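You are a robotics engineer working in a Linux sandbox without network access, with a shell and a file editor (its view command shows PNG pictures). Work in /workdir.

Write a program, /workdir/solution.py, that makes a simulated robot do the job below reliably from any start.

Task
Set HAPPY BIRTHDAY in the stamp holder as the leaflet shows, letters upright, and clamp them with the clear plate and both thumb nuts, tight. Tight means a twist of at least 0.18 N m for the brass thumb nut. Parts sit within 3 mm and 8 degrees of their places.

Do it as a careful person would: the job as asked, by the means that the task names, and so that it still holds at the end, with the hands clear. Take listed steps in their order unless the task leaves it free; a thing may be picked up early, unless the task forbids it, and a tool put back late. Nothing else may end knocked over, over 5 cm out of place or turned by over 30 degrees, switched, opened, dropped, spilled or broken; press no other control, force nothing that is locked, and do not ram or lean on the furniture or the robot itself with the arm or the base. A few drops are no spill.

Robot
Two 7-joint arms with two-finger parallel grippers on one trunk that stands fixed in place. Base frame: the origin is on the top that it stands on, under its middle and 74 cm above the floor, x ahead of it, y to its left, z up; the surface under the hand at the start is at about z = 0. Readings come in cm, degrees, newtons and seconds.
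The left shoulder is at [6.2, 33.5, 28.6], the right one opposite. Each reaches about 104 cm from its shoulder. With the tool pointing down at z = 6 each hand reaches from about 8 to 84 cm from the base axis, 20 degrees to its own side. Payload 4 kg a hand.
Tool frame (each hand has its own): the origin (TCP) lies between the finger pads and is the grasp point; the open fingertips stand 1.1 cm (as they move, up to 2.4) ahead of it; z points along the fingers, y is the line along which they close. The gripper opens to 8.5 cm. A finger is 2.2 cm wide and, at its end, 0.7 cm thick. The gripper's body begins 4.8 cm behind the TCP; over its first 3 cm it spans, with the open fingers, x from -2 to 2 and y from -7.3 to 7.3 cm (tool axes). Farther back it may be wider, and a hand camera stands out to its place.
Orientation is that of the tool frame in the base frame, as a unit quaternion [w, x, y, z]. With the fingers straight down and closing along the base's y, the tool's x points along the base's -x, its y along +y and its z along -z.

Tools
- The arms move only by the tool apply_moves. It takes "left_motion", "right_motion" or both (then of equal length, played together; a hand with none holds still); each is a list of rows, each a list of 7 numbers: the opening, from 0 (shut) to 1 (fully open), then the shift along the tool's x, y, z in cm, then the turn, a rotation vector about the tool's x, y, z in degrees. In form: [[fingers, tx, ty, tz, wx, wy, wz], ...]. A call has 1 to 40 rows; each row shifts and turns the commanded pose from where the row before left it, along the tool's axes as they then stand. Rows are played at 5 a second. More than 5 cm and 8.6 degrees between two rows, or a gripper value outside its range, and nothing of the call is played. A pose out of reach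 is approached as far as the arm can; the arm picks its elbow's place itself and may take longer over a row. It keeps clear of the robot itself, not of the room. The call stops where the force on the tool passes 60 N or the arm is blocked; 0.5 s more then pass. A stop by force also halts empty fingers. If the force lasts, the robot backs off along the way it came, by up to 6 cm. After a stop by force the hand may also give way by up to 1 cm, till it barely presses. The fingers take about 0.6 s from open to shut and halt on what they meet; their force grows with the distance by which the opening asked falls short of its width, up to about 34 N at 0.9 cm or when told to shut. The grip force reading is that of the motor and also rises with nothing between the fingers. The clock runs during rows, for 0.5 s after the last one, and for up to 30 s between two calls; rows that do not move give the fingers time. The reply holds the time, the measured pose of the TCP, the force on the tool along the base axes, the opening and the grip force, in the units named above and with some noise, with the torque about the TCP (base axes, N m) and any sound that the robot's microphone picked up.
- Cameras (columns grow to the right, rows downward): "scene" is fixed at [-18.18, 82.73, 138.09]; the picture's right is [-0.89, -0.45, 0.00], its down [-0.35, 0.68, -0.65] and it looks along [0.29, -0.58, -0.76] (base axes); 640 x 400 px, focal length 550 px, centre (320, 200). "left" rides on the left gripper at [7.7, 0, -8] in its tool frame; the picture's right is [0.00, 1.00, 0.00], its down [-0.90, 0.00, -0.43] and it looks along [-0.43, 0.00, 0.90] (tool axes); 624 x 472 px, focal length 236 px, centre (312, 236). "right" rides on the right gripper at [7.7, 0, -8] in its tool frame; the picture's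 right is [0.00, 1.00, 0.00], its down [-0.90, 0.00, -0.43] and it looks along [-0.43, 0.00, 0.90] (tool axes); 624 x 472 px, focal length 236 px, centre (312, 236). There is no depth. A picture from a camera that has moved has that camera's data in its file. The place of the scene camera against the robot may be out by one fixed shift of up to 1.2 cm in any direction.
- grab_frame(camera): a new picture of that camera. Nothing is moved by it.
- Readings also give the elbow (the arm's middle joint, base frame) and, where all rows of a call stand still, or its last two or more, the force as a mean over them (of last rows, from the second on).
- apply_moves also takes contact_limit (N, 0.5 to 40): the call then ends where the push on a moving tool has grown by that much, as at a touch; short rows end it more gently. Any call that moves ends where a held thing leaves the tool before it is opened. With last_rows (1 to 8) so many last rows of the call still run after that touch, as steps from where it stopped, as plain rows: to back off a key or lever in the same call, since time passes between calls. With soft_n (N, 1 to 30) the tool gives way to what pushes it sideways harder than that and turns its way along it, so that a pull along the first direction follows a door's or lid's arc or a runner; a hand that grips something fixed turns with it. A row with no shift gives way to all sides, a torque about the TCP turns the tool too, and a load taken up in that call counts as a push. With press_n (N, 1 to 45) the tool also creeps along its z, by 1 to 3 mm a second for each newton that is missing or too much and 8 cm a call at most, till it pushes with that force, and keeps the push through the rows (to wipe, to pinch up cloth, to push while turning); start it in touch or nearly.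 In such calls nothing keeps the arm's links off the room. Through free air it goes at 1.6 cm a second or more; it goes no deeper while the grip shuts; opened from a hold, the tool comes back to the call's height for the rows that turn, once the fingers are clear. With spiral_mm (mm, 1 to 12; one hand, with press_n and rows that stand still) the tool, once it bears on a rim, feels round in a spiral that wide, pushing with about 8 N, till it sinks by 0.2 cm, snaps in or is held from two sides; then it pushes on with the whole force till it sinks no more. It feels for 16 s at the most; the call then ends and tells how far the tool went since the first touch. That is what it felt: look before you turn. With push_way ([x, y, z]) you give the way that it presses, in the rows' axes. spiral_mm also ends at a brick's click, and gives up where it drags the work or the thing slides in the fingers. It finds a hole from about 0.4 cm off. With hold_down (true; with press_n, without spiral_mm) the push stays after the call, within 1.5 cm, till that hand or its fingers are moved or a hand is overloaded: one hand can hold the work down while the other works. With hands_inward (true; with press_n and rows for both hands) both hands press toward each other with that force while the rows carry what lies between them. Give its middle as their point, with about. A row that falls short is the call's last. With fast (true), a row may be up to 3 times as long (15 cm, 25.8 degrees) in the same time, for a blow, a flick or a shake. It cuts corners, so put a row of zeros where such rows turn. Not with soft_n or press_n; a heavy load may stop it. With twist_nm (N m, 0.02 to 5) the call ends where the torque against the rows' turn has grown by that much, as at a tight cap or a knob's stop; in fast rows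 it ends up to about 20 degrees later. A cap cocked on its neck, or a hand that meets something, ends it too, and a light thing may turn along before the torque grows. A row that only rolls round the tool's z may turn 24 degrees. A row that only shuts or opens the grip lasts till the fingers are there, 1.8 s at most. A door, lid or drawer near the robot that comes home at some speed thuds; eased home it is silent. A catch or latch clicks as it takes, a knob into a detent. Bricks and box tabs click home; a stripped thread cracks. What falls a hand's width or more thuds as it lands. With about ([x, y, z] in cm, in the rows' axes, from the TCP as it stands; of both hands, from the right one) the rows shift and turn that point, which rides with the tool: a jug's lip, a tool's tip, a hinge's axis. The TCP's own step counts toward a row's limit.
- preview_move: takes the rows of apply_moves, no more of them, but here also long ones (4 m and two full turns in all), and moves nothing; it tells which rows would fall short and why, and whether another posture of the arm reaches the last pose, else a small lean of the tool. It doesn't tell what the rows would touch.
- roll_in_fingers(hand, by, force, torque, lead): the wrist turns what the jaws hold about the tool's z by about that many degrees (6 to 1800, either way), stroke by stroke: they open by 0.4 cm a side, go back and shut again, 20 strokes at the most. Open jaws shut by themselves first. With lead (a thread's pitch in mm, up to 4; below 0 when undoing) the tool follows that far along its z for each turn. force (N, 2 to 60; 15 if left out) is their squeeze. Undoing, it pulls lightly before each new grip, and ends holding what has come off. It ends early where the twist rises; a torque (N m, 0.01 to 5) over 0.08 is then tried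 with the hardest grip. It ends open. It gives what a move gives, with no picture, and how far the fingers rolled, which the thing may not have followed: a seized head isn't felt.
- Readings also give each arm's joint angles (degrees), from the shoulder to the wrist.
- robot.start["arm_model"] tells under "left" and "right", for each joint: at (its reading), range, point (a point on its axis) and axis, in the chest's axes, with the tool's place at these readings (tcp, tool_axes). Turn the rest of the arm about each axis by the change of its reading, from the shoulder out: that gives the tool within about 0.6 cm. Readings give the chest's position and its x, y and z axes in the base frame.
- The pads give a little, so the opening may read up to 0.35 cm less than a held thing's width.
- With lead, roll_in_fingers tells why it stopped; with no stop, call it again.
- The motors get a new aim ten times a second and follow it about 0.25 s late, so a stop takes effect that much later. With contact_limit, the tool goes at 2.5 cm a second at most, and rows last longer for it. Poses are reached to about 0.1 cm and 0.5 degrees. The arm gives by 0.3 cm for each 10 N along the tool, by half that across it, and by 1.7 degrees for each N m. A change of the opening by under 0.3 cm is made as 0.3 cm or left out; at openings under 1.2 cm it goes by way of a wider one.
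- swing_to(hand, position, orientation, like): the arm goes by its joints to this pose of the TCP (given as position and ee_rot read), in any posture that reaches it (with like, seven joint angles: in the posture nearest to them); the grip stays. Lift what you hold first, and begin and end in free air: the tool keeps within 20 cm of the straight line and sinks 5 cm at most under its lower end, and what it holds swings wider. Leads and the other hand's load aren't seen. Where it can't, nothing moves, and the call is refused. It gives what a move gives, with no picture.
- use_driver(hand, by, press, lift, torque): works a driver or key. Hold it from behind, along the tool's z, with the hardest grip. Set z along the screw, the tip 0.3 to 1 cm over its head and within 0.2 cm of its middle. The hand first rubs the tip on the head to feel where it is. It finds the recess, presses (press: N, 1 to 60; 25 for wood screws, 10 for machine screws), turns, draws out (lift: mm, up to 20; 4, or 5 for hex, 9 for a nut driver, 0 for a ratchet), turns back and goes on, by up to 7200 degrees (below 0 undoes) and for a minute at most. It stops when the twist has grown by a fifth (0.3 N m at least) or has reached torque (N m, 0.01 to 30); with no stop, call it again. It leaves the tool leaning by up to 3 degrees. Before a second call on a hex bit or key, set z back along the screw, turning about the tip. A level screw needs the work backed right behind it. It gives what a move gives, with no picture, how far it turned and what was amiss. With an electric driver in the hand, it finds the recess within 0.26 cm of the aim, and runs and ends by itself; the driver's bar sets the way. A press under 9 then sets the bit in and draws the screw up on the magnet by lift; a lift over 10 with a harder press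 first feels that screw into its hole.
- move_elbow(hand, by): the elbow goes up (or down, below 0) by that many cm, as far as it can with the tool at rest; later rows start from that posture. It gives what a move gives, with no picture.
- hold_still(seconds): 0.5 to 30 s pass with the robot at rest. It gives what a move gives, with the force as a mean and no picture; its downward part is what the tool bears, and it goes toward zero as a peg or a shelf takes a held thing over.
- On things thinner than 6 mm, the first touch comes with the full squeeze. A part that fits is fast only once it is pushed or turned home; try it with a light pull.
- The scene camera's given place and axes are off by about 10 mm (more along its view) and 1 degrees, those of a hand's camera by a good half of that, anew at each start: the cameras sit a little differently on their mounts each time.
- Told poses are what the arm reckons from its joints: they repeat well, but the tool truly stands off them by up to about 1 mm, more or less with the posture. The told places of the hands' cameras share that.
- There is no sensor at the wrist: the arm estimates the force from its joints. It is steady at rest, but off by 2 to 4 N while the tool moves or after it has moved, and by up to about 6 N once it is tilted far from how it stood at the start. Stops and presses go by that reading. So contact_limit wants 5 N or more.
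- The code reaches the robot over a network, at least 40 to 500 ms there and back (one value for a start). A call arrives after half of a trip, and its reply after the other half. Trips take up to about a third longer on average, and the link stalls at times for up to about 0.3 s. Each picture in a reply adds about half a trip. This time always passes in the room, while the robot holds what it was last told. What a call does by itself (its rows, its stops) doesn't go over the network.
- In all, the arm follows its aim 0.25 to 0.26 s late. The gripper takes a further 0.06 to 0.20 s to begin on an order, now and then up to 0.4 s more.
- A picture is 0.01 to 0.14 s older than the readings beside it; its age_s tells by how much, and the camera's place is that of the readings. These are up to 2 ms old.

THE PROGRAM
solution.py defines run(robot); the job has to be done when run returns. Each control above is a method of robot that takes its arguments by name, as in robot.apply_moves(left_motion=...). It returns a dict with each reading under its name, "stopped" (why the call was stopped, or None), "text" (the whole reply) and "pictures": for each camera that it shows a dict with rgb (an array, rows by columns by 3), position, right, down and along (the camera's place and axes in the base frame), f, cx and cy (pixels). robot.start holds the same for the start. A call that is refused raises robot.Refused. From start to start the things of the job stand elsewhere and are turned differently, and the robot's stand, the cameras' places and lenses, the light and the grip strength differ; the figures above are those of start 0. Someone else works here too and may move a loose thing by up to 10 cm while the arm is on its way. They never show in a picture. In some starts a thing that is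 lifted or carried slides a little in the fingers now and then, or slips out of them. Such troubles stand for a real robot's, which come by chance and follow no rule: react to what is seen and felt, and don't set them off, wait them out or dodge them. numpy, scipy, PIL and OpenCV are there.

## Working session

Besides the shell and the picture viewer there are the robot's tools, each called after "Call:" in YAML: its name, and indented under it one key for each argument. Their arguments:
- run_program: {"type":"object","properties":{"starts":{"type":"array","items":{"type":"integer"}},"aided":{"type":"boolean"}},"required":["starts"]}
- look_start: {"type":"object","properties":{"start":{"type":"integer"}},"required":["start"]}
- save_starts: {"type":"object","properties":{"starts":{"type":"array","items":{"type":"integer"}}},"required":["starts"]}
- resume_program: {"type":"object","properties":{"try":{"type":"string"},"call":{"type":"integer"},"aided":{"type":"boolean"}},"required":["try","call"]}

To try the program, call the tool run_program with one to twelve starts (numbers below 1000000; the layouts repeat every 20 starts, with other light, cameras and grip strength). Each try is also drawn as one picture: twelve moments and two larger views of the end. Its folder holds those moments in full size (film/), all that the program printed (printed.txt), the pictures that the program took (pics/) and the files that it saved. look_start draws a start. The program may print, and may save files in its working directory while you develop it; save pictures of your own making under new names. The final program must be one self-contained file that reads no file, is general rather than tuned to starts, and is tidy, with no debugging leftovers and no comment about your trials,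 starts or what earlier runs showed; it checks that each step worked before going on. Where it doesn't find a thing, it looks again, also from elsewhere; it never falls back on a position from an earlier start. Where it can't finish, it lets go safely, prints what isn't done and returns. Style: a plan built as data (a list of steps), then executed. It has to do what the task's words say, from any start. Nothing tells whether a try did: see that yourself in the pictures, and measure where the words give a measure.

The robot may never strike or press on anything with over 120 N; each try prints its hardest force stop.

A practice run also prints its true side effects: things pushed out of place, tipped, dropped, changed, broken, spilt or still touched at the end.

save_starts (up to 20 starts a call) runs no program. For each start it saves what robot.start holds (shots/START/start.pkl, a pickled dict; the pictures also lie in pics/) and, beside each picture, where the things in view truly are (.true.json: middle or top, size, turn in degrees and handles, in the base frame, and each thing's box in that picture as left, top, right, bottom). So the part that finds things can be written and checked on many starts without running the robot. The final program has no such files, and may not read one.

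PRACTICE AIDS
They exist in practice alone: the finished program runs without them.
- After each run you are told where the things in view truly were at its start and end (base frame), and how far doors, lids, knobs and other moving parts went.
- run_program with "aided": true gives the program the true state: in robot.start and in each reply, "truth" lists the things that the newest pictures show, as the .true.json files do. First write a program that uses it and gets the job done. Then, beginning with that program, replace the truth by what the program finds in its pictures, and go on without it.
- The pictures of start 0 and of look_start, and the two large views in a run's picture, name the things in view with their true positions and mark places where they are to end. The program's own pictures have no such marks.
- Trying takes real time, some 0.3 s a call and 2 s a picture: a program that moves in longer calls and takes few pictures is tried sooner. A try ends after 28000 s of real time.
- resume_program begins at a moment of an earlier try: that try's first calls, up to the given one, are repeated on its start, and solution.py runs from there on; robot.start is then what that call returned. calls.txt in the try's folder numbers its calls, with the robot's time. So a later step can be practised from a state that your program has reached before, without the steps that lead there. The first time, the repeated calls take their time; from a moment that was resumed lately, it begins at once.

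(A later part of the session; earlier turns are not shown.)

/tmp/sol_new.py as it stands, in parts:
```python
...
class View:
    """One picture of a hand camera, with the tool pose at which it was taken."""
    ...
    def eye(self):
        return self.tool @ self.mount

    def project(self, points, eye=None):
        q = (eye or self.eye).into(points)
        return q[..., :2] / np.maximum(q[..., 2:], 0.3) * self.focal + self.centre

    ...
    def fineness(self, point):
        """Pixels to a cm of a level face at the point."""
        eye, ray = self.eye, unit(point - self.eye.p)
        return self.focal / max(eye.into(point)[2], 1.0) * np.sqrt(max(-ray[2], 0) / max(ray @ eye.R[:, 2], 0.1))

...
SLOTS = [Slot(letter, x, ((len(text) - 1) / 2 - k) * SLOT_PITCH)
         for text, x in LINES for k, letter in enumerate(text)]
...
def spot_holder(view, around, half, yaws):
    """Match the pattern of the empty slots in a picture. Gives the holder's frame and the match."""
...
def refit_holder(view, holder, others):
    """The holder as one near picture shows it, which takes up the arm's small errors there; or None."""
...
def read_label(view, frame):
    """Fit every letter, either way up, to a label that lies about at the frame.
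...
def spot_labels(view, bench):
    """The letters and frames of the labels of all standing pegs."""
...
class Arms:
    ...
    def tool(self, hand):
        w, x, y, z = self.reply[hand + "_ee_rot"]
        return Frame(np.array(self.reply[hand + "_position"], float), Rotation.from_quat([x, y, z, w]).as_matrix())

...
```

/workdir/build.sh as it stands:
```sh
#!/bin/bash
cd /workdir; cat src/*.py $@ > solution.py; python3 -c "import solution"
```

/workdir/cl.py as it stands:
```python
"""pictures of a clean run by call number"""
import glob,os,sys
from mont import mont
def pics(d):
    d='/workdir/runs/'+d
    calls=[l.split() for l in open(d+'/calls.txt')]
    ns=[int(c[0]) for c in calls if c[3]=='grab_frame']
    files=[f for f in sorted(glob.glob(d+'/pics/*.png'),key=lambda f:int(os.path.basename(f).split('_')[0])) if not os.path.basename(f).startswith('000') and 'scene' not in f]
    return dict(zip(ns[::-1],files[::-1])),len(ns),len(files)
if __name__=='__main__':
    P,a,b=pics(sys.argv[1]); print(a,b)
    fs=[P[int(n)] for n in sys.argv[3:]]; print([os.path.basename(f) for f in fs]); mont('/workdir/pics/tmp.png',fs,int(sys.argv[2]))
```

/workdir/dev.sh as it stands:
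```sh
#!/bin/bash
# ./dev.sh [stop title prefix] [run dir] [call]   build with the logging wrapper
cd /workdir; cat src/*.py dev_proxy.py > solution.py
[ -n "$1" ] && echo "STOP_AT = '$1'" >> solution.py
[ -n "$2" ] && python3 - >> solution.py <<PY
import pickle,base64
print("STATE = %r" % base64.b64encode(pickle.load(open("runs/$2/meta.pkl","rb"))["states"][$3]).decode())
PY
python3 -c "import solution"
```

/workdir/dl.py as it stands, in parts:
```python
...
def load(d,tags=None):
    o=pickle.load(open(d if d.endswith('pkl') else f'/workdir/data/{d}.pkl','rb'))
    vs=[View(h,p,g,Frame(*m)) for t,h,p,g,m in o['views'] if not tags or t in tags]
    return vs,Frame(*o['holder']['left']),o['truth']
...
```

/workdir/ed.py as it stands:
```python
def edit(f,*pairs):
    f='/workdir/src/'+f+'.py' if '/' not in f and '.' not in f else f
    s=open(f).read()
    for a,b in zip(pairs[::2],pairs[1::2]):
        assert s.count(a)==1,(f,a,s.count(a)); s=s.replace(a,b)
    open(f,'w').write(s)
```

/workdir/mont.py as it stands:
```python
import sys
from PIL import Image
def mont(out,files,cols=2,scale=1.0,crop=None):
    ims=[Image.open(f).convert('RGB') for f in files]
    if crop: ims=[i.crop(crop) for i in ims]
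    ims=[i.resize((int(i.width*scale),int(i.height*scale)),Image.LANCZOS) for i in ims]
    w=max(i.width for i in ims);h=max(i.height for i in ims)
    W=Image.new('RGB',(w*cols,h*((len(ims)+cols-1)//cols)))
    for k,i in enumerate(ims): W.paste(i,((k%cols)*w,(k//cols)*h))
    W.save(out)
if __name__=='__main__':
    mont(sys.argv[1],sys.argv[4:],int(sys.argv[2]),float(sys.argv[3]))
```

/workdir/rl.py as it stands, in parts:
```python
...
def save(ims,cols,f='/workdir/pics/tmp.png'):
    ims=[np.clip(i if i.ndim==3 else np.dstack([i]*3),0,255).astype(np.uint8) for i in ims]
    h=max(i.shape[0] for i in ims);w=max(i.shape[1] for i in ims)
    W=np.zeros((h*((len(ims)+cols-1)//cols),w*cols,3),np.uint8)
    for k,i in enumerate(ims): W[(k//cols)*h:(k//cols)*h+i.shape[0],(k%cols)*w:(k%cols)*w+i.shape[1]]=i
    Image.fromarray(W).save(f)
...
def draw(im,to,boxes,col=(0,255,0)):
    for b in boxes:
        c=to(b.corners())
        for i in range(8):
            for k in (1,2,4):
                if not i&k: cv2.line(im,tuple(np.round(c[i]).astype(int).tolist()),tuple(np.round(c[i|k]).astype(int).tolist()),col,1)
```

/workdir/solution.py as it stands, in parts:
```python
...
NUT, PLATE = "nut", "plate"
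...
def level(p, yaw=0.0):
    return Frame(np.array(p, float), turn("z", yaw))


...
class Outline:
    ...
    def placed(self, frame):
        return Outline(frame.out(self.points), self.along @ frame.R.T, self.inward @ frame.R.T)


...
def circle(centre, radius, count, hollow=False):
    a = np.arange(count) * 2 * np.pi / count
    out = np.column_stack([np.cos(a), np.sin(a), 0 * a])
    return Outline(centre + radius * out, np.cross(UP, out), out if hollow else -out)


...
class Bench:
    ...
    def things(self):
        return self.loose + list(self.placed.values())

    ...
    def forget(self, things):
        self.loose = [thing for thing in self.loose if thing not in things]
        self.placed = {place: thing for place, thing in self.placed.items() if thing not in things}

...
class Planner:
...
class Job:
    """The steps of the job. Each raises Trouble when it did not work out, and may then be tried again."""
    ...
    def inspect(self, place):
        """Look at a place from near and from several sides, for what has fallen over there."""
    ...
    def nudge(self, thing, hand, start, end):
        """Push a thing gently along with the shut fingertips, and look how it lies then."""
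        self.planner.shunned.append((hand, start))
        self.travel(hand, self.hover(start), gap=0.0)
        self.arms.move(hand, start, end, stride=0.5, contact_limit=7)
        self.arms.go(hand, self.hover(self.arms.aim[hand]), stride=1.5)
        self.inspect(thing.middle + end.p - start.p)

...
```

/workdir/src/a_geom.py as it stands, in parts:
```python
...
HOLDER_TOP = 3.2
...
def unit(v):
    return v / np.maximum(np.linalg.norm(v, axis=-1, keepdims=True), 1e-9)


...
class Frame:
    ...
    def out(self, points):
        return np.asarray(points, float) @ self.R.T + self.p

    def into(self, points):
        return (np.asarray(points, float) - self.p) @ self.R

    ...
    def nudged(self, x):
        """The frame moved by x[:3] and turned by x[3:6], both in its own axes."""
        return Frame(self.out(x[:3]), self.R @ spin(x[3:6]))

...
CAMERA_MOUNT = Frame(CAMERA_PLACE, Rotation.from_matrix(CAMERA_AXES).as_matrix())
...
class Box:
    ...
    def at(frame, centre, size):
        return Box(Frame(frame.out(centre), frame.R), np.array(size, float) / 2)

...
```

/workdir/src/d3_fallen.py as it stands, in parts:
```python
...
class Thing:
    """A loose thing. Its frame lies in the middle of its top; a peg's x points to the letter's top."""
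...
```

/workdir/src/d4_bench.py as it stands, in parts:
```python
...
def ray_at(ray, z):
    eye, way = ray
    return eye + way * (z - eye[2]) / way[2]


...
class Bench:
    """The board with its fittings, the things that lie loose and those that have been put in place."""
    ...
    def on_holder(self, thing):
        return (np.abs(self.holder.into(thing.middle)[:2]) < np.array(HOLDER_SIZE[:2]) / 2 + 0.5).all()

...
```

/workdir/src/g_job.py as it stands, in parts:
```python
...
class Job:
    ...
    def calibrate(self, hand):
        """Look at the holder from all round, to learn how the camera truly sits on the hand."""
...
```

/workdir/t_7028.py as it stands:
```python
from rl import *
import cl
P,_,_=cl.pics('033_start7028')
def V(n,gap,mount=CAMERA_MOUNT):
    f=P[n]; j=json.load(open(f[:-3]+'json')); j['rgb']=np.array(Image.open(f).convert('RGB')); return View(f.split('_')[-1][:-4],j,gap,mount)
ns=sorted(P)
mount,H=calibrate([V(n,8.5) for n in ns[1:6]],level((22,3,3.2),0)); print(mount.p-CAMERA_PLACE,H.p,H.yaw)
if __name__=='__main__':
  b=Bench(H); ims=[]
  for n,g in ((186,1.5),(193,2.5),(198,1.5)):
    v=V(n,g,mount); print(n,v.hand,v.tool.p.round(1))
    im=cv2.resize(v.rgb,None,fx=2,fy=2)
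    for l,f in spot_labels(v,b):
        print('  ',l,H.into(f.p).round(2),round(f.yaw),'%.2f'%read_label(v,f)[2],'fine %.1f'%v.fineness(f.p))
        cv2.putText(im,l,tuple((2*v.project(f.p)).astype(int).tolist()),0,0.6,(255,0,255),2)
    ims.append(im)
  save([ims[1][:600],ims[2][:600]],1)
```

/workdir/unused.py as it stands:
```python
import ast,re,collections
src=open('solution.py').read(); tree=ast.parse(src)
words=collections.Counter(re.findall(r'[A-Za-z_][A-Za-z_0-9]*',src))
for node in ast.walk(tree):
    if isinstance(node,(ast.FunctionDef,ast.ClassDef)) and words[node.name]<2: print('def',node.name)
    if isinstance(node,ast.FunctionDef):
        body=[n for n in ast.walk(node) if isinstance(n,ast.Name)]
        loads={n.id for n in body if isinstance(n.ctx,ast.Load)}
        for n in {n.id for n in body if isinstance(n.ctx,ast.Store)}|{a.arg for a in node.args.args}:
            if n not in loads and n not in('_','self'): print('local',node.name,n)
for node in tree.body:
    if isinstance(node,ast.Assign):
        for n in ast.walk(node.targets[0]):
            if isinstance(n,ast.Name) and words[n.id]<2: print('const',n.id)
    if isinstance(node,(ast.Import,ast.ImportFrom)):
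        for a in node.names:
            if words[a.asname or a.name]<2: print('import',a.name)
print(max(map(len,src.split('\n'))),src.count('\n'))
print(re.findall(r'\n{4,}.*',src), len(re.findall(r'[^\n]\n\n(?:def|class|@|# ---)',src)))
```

View /workdir/pics/tmp.png

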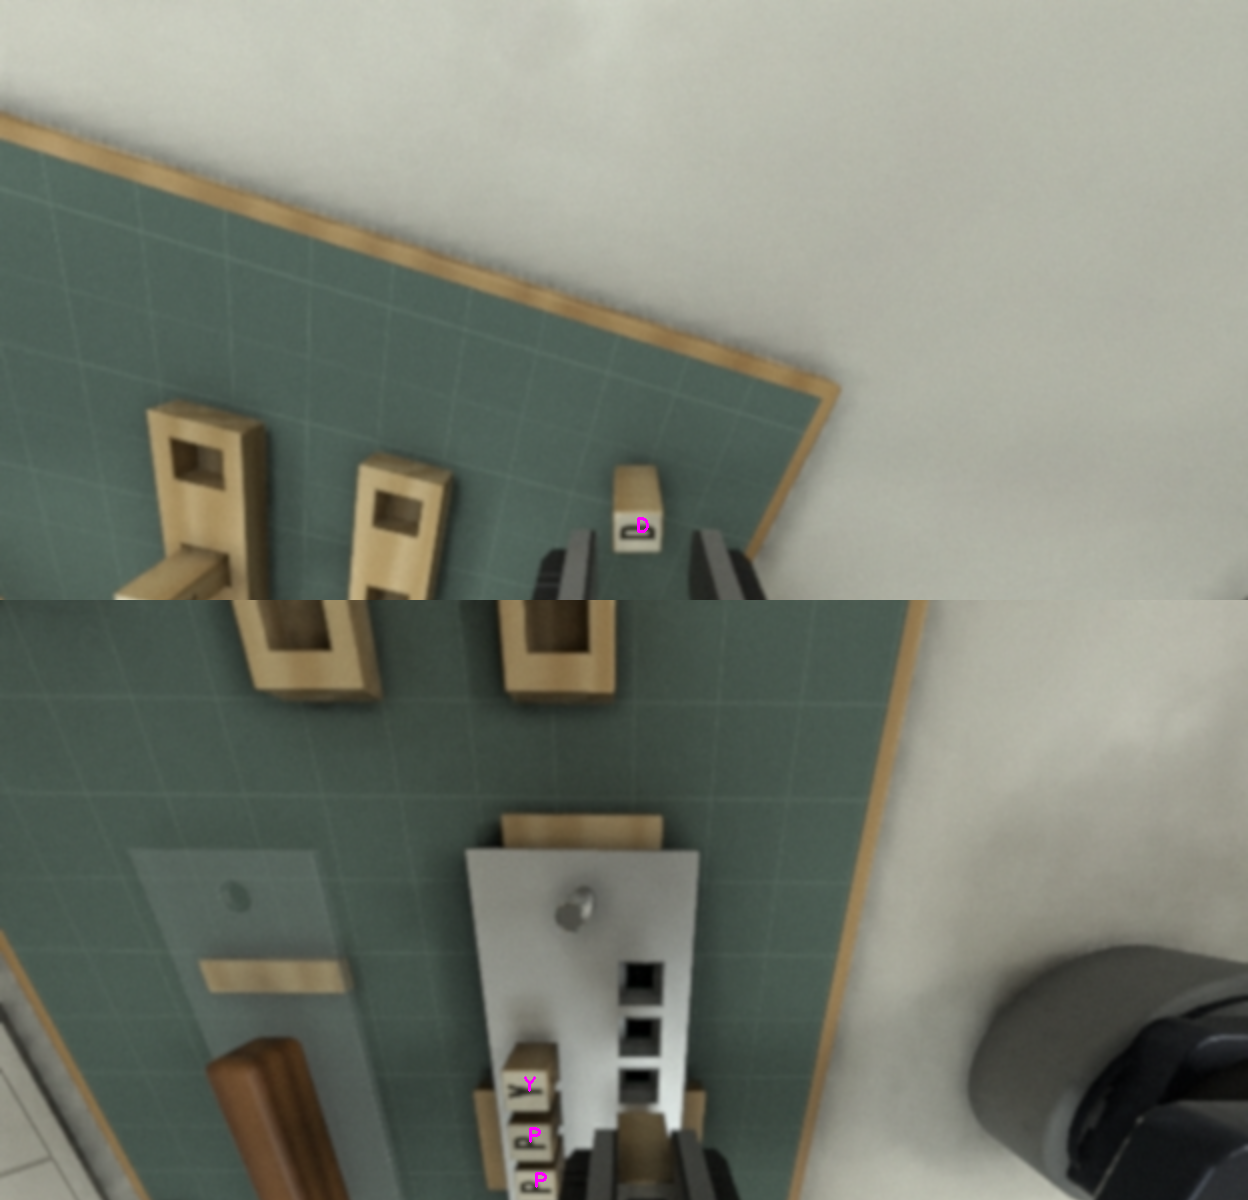

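```bash
cd /workdir && cat > t_7028b.py <<'E'
from t_7028 import *
Hs={'cal':H}
for n in (178,186,190,198):
    h=refit_holder(V(n,1.5,mount),H,[])
    if h is not None: Hs[n]=h
rng=np.random.default_rng(0)
for k in range(12): Hs['r%d'%k]=H.nudged(np.r_[rng.normal(0,.05,2),rng.normal(0,.02),0,0,rng.normal(0,.15)])
seen=[]
for name,h in Hs.items():
  b=Bench(h)
  for n,gs in ((193,(2.2,3.0)),(198,(1.3,1.42,1.5))):
   for g in gs:
    v=V(n,g,mount)
    for l,f in spot_labels(v,b):
        if l in 'EKN' and b.on_holder(Thing(l,f)) or (n==198 and min(np.abs(h.into(f.p)[:2]-(s.x,s.y)).max() for s in SLOTS)>0.4):
            print(name,n,g,l,h.into(f.p).round(2),round(f.yaw),'%.2f'%read_label(v,f)[2],'fine %.1f'%v.fineness(f.p),v.project(f.p).round()); seen.append((v,f))
v=V(198,1.4,mount); im=cv2.resize(v.rgb[230:472,200:420],None,fx=4,fy=4,interpolation=cv2.INTER_CUBIC)
for w,f in seen[:3]: draw(im,lambda Q:(w.project(Q)-(200,230)+.5)*4,[Box.at(f,(0,0,0),(1.5,1.5,0))])
save([im],1)
E
OMP_NUM_THREADS=1 python3 t_7028b.py | head -40
```

```text
[ 0.14713559 -0.64916357 -0.46133525] [22.01747597  2.96635129  3.18748958] -0.10078908814157783
190 198 1.3 E [-1.75  3.97  4.  ] 180 0.28 fine 11.1 [317. 350.]
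190 198 1.42 E [-1.75  3.97  4.  ] 180 0.28 fine 11.1 [317. 350.]
190 198 1.5 E [-1.75  3.97  4.  ] 180 0.28 fine 11.1 [317. 350.]
198 198 1.3 E [-1.76  4.01  4.  ] 180 0.28 fine 11.1 [317. 350.]
198 198 1.42 E [-1.76  4.01  4.  ] 180 0.28 fine 11.1 [317. 350.]
198 198 1.5 E [-1.76  4.01  4.  ] 180 0.28 fine 11.1 [317. 350.]
r1 198 1.3 E [-1.76  3.91  4.  ] 180 0.28 fine 11.1 [317. 350.]
r1 198 1.42 E [-1.76  3.91  4.  ] 180 0.28 fine 11.1 [317. 350.]
r1 198 1.5 E [-1.76  3.91  4.  ] 180 0.28 fine 11.1 [317. 350.]
r9 198 1.3 E [-1.75  3.95  4.  ] 180 0.28 fine 11.1 [317. 350.]
r9 198 1.42 E [-1.75  3.95  4.  ] 180 0.28 fine 11.1 [317. 350.]
r9 198 1.5 E [-1.75  3.95  4.  ] 180 0.28 fine 11.1 [317. 350.]
r10 198 1.3 E [-1.72  3.85  4.  ] 180 0.28 fine 11.1 [317. 350.]
r10 198 1.42 E [-1.72  3.85  4.  ] 180 0.28 fine 11.1 [317. 350.]
r10 198 1.5 E [-1.72  3.85  4.  ] 180 0.28 fine 11.1 [317. 350.]
r11 198 1.3 E [-1.79  3.94  4.  ] 180 0.28 fine 11.1 [317. 350.]
r11 198 1.42 E [-1.79  3.94  4.  ] 180 0.28 fine 11.1 [317. 350.]
r11 198 1.5 E [-1.79  3.94  4.  ] 180 0.28 fine 11.1 [317. 350.]
```

View /workdir/pics/tmp.png

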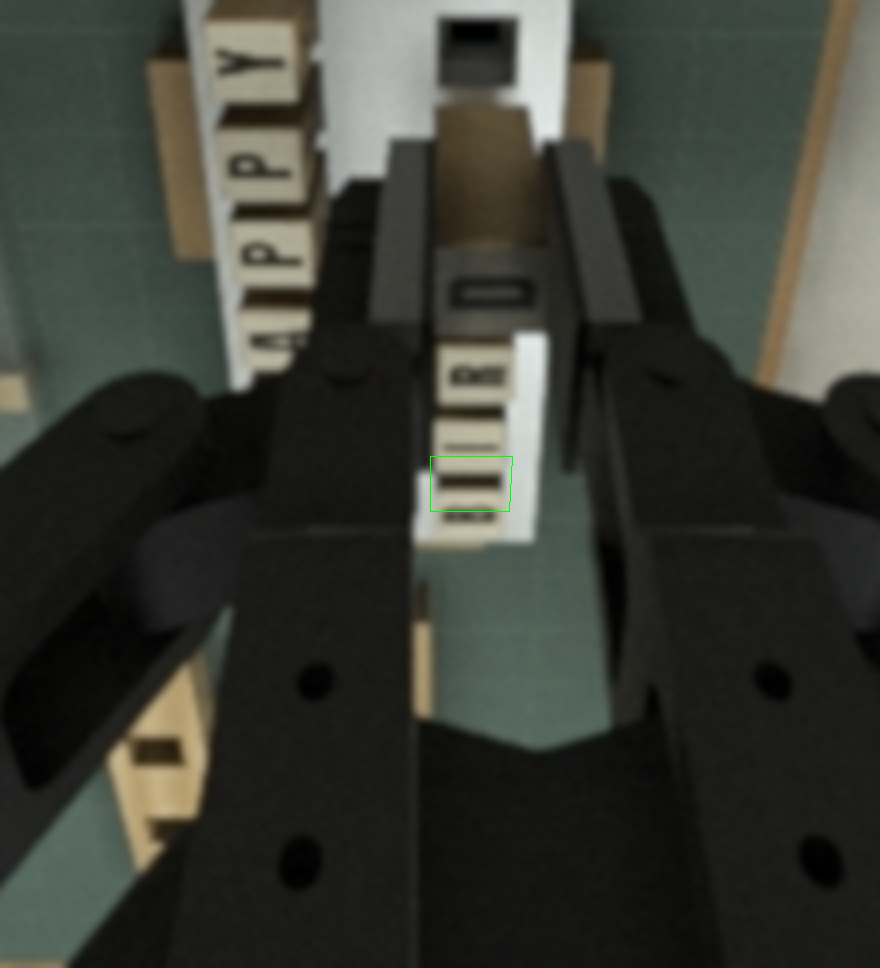

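```bash
cd /workdir
cat > t_ph.py <<'E'
"""false label readings near the holder in clean runs"""
from rl import *
import cl
from multiprocessing import Pool
def one(d):
    P,_,_=cl.pics(d); ns=sorted(P); out=[]
    def V(n,gap,mount=CAMERA_MOUNT):
        f=P[n]; j=json.load(open(f[:-3]+'json')); j['rgb']=np.array(Image.open(f).convert('RGB')); return View(f.split('_')[-1][:-4],j,gap,mount)
    H0,_=spot_holder(V(ns[0],8.5),(28,0,HOLDER_TOP),(14,20),np.arange(-40,41,4.0))
    M,HH={},{}
    try:
        M['left'],HH['left']=calibrate([V(n,8.5) for n in ns[1:6]],H0)
        M['right'],HH['right']=calibrate([V(n,8.5) for n in ns if 'right' in P[n] and n<53][:5],HH['left'])
    except Trouble as e: return [d+' '+str(e)]
    tops=None
    for n in [n for n in ns if n>66][:110]:
        hand=P[n].split('_')[-1][:-4]; v=V(n,1.4,M[hand]); H=HH[hand]; b=Bench(H)
        if np.abs(H.into(v.tool.p)[1])>22: continue
        for l,f in spot_labels(v,b):
            q=H.into(f.p); way=unit(f.p-v.eye.p)
            if not b.on_holder(Thing(l,f)): continue
            at=H.into(ray_at((v.eye.p,way),H.p[2]+2.45))[:2]
            miss=min(np.linalg.norm(at-(s.x,s.y)) for s in SLOTS)
            tcp=min(np.linalg.norm(np.cross(v.tool.out([0,0,z])-v.eye.p,way)) for z in (-2,-1,0,1))
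            if miss>0.6 and tcp>0.9: out.append('%s %d %s at %s ray %s miss %.2f tcp %.1f misfit %.2f'%(d,n,l,q.round(1),at.round(1),miss,tcp,read_label(v,f)[2]))
    return out+[d+' done']
if __name__=='__main__':
    ds=[os.path.basename(d) for a in sys.argv[1:] for d in sorted(glob.glob('runs/'+a+'*'))]
    with Pool(2) as p:
        for o in p.imap(one,ds):
            for l in o: print(l,flush=True)
E
OMP_NUM_THREADS=1 timeout 570 python3 t_ph.py 033 032 027 022 > ph.txt 2>&1; grep -c done ph.txt; grep -v done ph.txt | cut -c1-150 | head -60
```

```text
48
033_start7028 74 H at [0.4 3.9 4. ] ray [-1.1  3.9] miss 1.21 tcp 1.1 misfit 0.30
033_start7034 75 H at [0.6 4.  4. ] ray [-1.  4.] miss 1.34 tcp 1.1 misfit 0.29
032_start7023 72 H at [0.5 4.1 4. ] ray [-1.2  4.1] miss 1.13 tcp 1.1 misfit 0.28
027_start7004 74 H at [0.4 4.1 4. ] ray [-1.2  4.2] miss 1.06 tcp 0.9 misfit 0.24
027_start7010 75 H at [0.4 3.8 4. ] ray [-1.1  3.7] miss 1.06 tcp 1.2 misfit 0.29
027_start7011 234 T at [-1.8  4.1  4. ] ray [-1.9  5.9] miss 0.91 tcp 1.5 misfit 0.28
022_start5011 76 H at [0.5 4.1 4. ] ray [-1.1  4.1] miss 1.22 tcp 1.2 misfit 0.26
```

```bash
cd /workdir && cp -r src src_bak_v4 && python3 - <<'E'
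from ed import edit
edit('d4_bench', '''        """Add a sighting to the thing that it shows, which may be a new one or may have been moved."""
''', '''        """Add a sighting to the thing that it shows, which may be a new one or may have been moved.
        Those on or between things in place are passed over: the gap between two pegs can look like a letter."""
''', '''        if any(miss(thing) < 1.0 or (name == thing.name == NUT and miss(thing) < 6) for thing in self.placed.values()):
            return None
''', '''        if any(miss(thing) < 1.3 or (name == thing.name == NUT and miss(thing) < 6) for thing in self.placed.values()):
            return None
        if name != NUT and self.on_holder(seen) and all(slot in self.placed for slot in SLOTS):
            return None
''')
edit('g_job', '''        """When no grasp will do: move the nearest of the job's pegs and nuts away, or else push the thing itself
        toward the open, if it can't topple. Then report the trouble."""
''', '''        """When no grasp will do: move the nearest of the job's pegs and nuts away, or else push the thing itself
        toward the open, if it can't topple, or else look whether it is there at all. Then report the trouble."""
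''', '''            self.nudge(thing, *shove)
''', '''            self.nudge(thing, *shove)
        else:
            self.bench.forget([thing])
            self.inspect(thing.middle)
''')
E
cat > dev_ghost.py <<'E'


# ---- dev: a false peg on the holder, and 'no grasp' once for a real peg, the plate and a nut
_done, _block = set(), [False]
_cl, _bw, _wa, _sh, _mr = Job.clear_holder, Job.best_way, Job.way_aside, Planner.shove, Job.make_room
def _clear(self):
    if len(self.bench.placed) == 11 and 'E' not in _done:
        _done.add('E'); self.bench.loose.append(Thing('E', self.bench.holder @ level([-1.75, 3.97, 4.0], 180)))
    _cl(self)
def _best(self, things, goals):
    n = things[0].name
    if n in (PLATE, NUT, 'T') and n not in _done:
        _done.add(n); _block[0] = True; return None
    return _bw(self, things, goals)
def _room(self, thing):
    try: _mr(self, thing)
    finally: _block[0] = False
Job.clear_holder, Job.best_way, Job.make_room = _clear, _best, _room
Job.way_aside = lambda self, thing: None if _block[0] else _wa(self, thing)
Planner.shove = lambda self, thing: None if _block[0] else _sh(self, thing)
E
./dev.sh "tighten" && cat dev_ghost.py >> solution.py && python3 -c "import solution"
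cat > t_nm.py <<'E'
from rl import *
import cl
ims=[]
for d,N in (('033_start7031',(41.3,14.0,2.4)),('033_start7025',(46.8,-12.4,2.4))):
    P,_,_=cl.pics(d); N=np.array(N); row=[]
    for n in sorted(P):
        f=P[n]; j=json.load(open(f[:-3]+'json'))
        if n<200: continue
        j['rgb']=np.array(Image.open(f).convert('RGB')); v=View('x',j,4.0)
        if np.linalg.norm((v.tool.p-N)[:2])<11 and v.tool.p[2]<9.2: 
            print(d,n,f.split('/')[-1],v.tool.p.round(1)); im=cv2.resize(v.rgb[90:400,160:470],(250,250)); cv2.putText(im,str(n),(2,14),0,0.5,(255,255,0)); cv2.circle(im,tuple(((v.project(N)-(160,90))*250/310).astype(int).tolist()),3,(255,0,255),-1); row.append(im)
    ims+=(row+[np.zeros((250,250,3))]*5)[:5]
save(ims,5)
E
OMP_NUM_THREADS=1 python3 t_nm.py
```

```text
033_start7031 279 321_left.png [41.3 14.   7.8]
033_start7031 283 325_left.png [38.2 20.3  8.4]
033_start7031 287 329_left.png [37.5 22.7  8.4]
033_start7025 206 239_right.png [ 49.3 -16.6   7.9]
033_start7025 212 246_right.png [ 44.9 -22.6   9.1]
033_start7025 309 354_right.png [ 46.7 -12.3   7.6]
033_start7025 313 358_right.png [ 45.9 -19.7   7.7]
033_start7025 317 362_right.png [ 45.7 -21.1   7.7]
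```

View /workdir/pics/tmp.png

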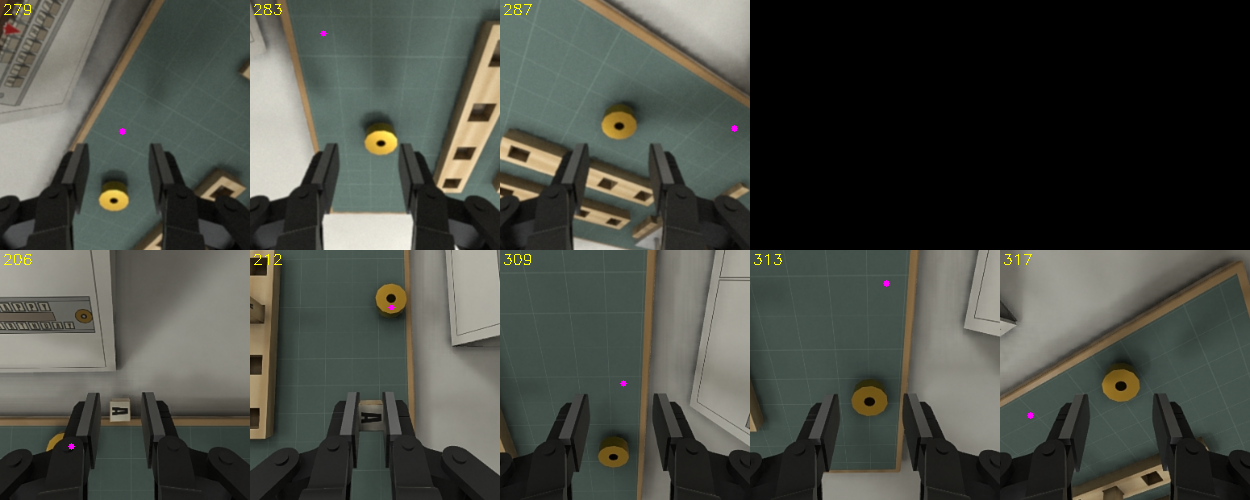

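Call:
run_program:
  starts: [7028,7022]
  aided: true

```text
start 7028: the program ran to its end; ended at 877 s after 376 calls; force stops 0; side effects: none; picture: runs/034_start7028/film.png
truly, at the start (base frame, cm): letter h peg middle [38.6, 24.4, 3.5], turned 81.0 degrees; letter p peg middle [34.5, 20.4, 3.5], turned -138.0 degrees; letter p peg middle [33.2, -24.9, 3.5], turned -95.0 degrees; letter y peg middle [32.7, 27.1, 3.5], turned 36.0 degrees; letter b peg middle [28.0, -10.7, 3.5], turned 160.0 degrees; letter i peg middle [31.7, 36.6, 3.5], turned 94.0 degrees; letter r peg middle [41.4, 4.3, 3.5], turned 82.0 degrees; letter t peg middle [39.2, 17.2, 3.5], turned -54.0 degrees; letter h peg middle [35.2, -28.5, 3.5], turned -81.0 degrees; letter d peg middle [37.8, 37.3, 3.5], turned 107.0 degrees; letter a peg middle [29.5, 20.0, 3.7], turned -90.0 degrees; letter y peg middle [40.3, -14.8, 3.5], turned 3.0 degrees; clamp plate middle [33.5, 3.0, 4.0], turned -90.0 degrees; brass thumb nut middle [41.9, 9.6, 2.4], turned 135.0 degrees; brass thumb nut middle [36.5, -16.0, 2.4], turned -90.0 degrees; letter stamp leaflet middle [56.3, -5.4, 13.3], turned -92.0 degrees
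truly, at the end (base frame, cm): letter h peg middle [20.1, 2.1, 3.6], turned -89.0 degrees; letter a peg middle [20.2, -2.0, 3.6], turned -89.0 degrees; letter p peg middle [23.9, 3.0, 3.6], turned -90.0 degrees; letter p peg middle [24.0, 1.0, 3.6], turned -89.0 degrees; letter y peg middle [24.0, -1.0, 3.6], turned -89.0 degrees; letter b peg middle [20.0, 10.0, 3.6], turned -89.0 degrees; letter i peg middle [20.0, 8.0, 3.6], turned -89.0 degrees; letter r peg middle [20.0, 6.0, 3.6], turned -89.0 degrees; letter t peg middle [20.1, 4.0, 3.6], turned -90.0 degrees; letter h peg middle [23.9, 7.1, 3.6], turned -89.0 degrees; letter d peg middle [20.1, 0.0, 3.6], turned -89.0 degrees; letter a peg middle [23.9, 5.1, 3.6], turned -89.0 degrees; letter y peg middle [20.2, -4.0, 3.6], turned -89.0 degrees; clamp plate middle [22.0, 3.1, 7.3], turned -89.0 degrees; brass thumb nut middle [21.9, 12.8, 7.0], turned -151.0 degrees; brass thumb nut middle [22.1, -6.8, 7.0], turned -19.0 degrees
[165] set letter 9, T: there was no room to grasp the T
[210] set letter 12, A: there was no room to grasp the E
[262] lay the plate over the studs: there was no room to grasp the plate
[288] run the left nut down onto the plate: there was no room to grasp the nut
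dev stop

start 7022: the program ran to its end; ended at 1065 s after 512 calls; force stops 0; side effects: none; picture: runs/034_start7022/film.png
truly, at the start (base frame, cm): letter h peg middle [38.2, 20.1, 3.5], turned 157.0 degrees; letter a peg middle [40.8, -23.7, 3.5], turned 170.0 degrees; letter p peg middle [27.5, 20.0, 3.7], turned -90.0 degrees; letter p peg middle [30.4, -35.9, 3.5], turned -72.0 degrees; letter y peg middle [30.3, 38.6, 3.5], turned 10.0 degrees; letter b peg middle [29.8, -15.4, 3.5], turned 94.0 degrees; letter i peg middle [47.4, 28.7, 3.5], turned 163.0 degrees; letter r peg middle [45.2, -14.3, 3.5], turned -21.0 degrees; letter t peg middle [32.9, -0.4, 3.5], turned -70.0 degrees; letter h peg middle [46.6, -25.9, 3.5], turned 42.0 degrees; letter d peg middle [42.5, 26.2, 3.5], turned -115.0 degrees; letter a peg middle [31.3, 19.9, 3.5], turned -144.0 degrees; letter y peg middle [32.8, -4.0, 3.5], turned 69.0 degrees; clamp plate middle [38.5, 3.0, 4.0], turned -90.0 degrees; brass thumb nut middle [45.3, 15.4, 2.4], turned -151.0 degrees; brass thumb nut middle [44.5, -7.4, 2.4], turned 162.0 degrees
truly, at the end (base frame, cm): letter h peg middle [28.9, 7.0, 3.6], turned -90.0 degrees; letter a peg middle [28.9, 5.0, 3.6], turned -90.0 degrees; letter p peg middle [28.9, 3.0, 3.6], turned -90.0 degrees; letter p peg middle [28.9, 0.9, 3.6], turned -90.0 degrees; letter y peg middle [28.9, -1.1, 3.6], turned -90.0 degrees; letter b peg middle [25.1, 10.0, 3.6], turned -90.0 degrees; letter i peg middle [25.1, 8.0, 3.6], turned -90.0 degrees; letter r peg middle [25.1, 6.0, 3.6], turned -90.0 degrees; letter t peg middle [25.1, 4.0, 3.6], turned -91.0 degrees; letter h peg middle [25.1, 2.0, 3.6], turned -91.0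 degrees; letter d peg middle [25.0, 0.0, 3.6], turned -91.0 degrees; letter a peg middle [25.1, -2.0, 3.6], turned -90.0 degrees; letter y peg middle [25.1, -4.1, 3.6], turned -90.0 degrees; clamp plate middle [27.0, 2.9, 7.3], turned -90.0 degrees; brass thumb nut middle [27.0, -6.8, 7.0], turned 101.0 degrees; brass thumb nut middle [27.0, 12.8, 7.0], turned -132.0 degrees
[168] set letter 9, T: there was no room to grasp the T
[214] set letter 12, A: there was no room to grasp the E
[223] set letter 12, A: the A is no longer where it was seen
[288] lay the plate over the studs: there was no room to grasp the plate
[312] run the left nut down onto the plate: there was no room to grasp the nut
[321] run the left nut down onto the plate: the left hand did not get where it was sent: stopped in row 8 (left hand): the held thing left the tool; the commanded pose is now the measured one
[328] run the left nut down onto the plate: there is no nut on the stud
[370] run the right nut down onto the plate: the right hand did not get where it was sent: stopped in row 4 (right hand): the held thing left the tool; the commanded pose is now the measured one
dev stop
```

```bash
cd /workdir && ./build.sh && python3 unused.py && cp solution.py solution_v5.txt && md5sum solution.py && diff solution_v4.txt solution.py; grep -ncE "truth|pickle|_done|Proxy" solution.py
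```

```text
def __matmul__
def __add__
120 2206
[] 8
1597c0f6c49fed1b47c51f1d80197016  solution.py
1068c1068,1069
<         """Add a sighting to the thing that it shows, which may be a new one or may have been moved."""
---
>         """Add a sighting to the thing that it shows, which may be a new one or may have been moved.
>         Those on or between things in place are passed over: the gap between two pegs can look like a letter."""
1075c1076,1078
<         if any(miss(thing) < 1.0 or (name == thing.name == NUT and miss(thing) < 6) for thing in self.placed.values()):
---
>         if any(miss(thing) < 1.3 or (name == thing.name == NUT and miss(thing) < 6) for thing in self.placed.values()):
>             return None
>         if name != NUT and self.on_holder(seen) and all(slot in self.placed for slot in SLOTS):
1874c1877
<         toward the open, if it can't topple. Then report the trouble."""
---
>         toward the open, if it can't topple, or else look whether it is there at all. Then report the trouble."""
1886a1890,1892
>         else:
>             self.bench.forget([thing])
>             self.inspect(thing.middle)
0
```

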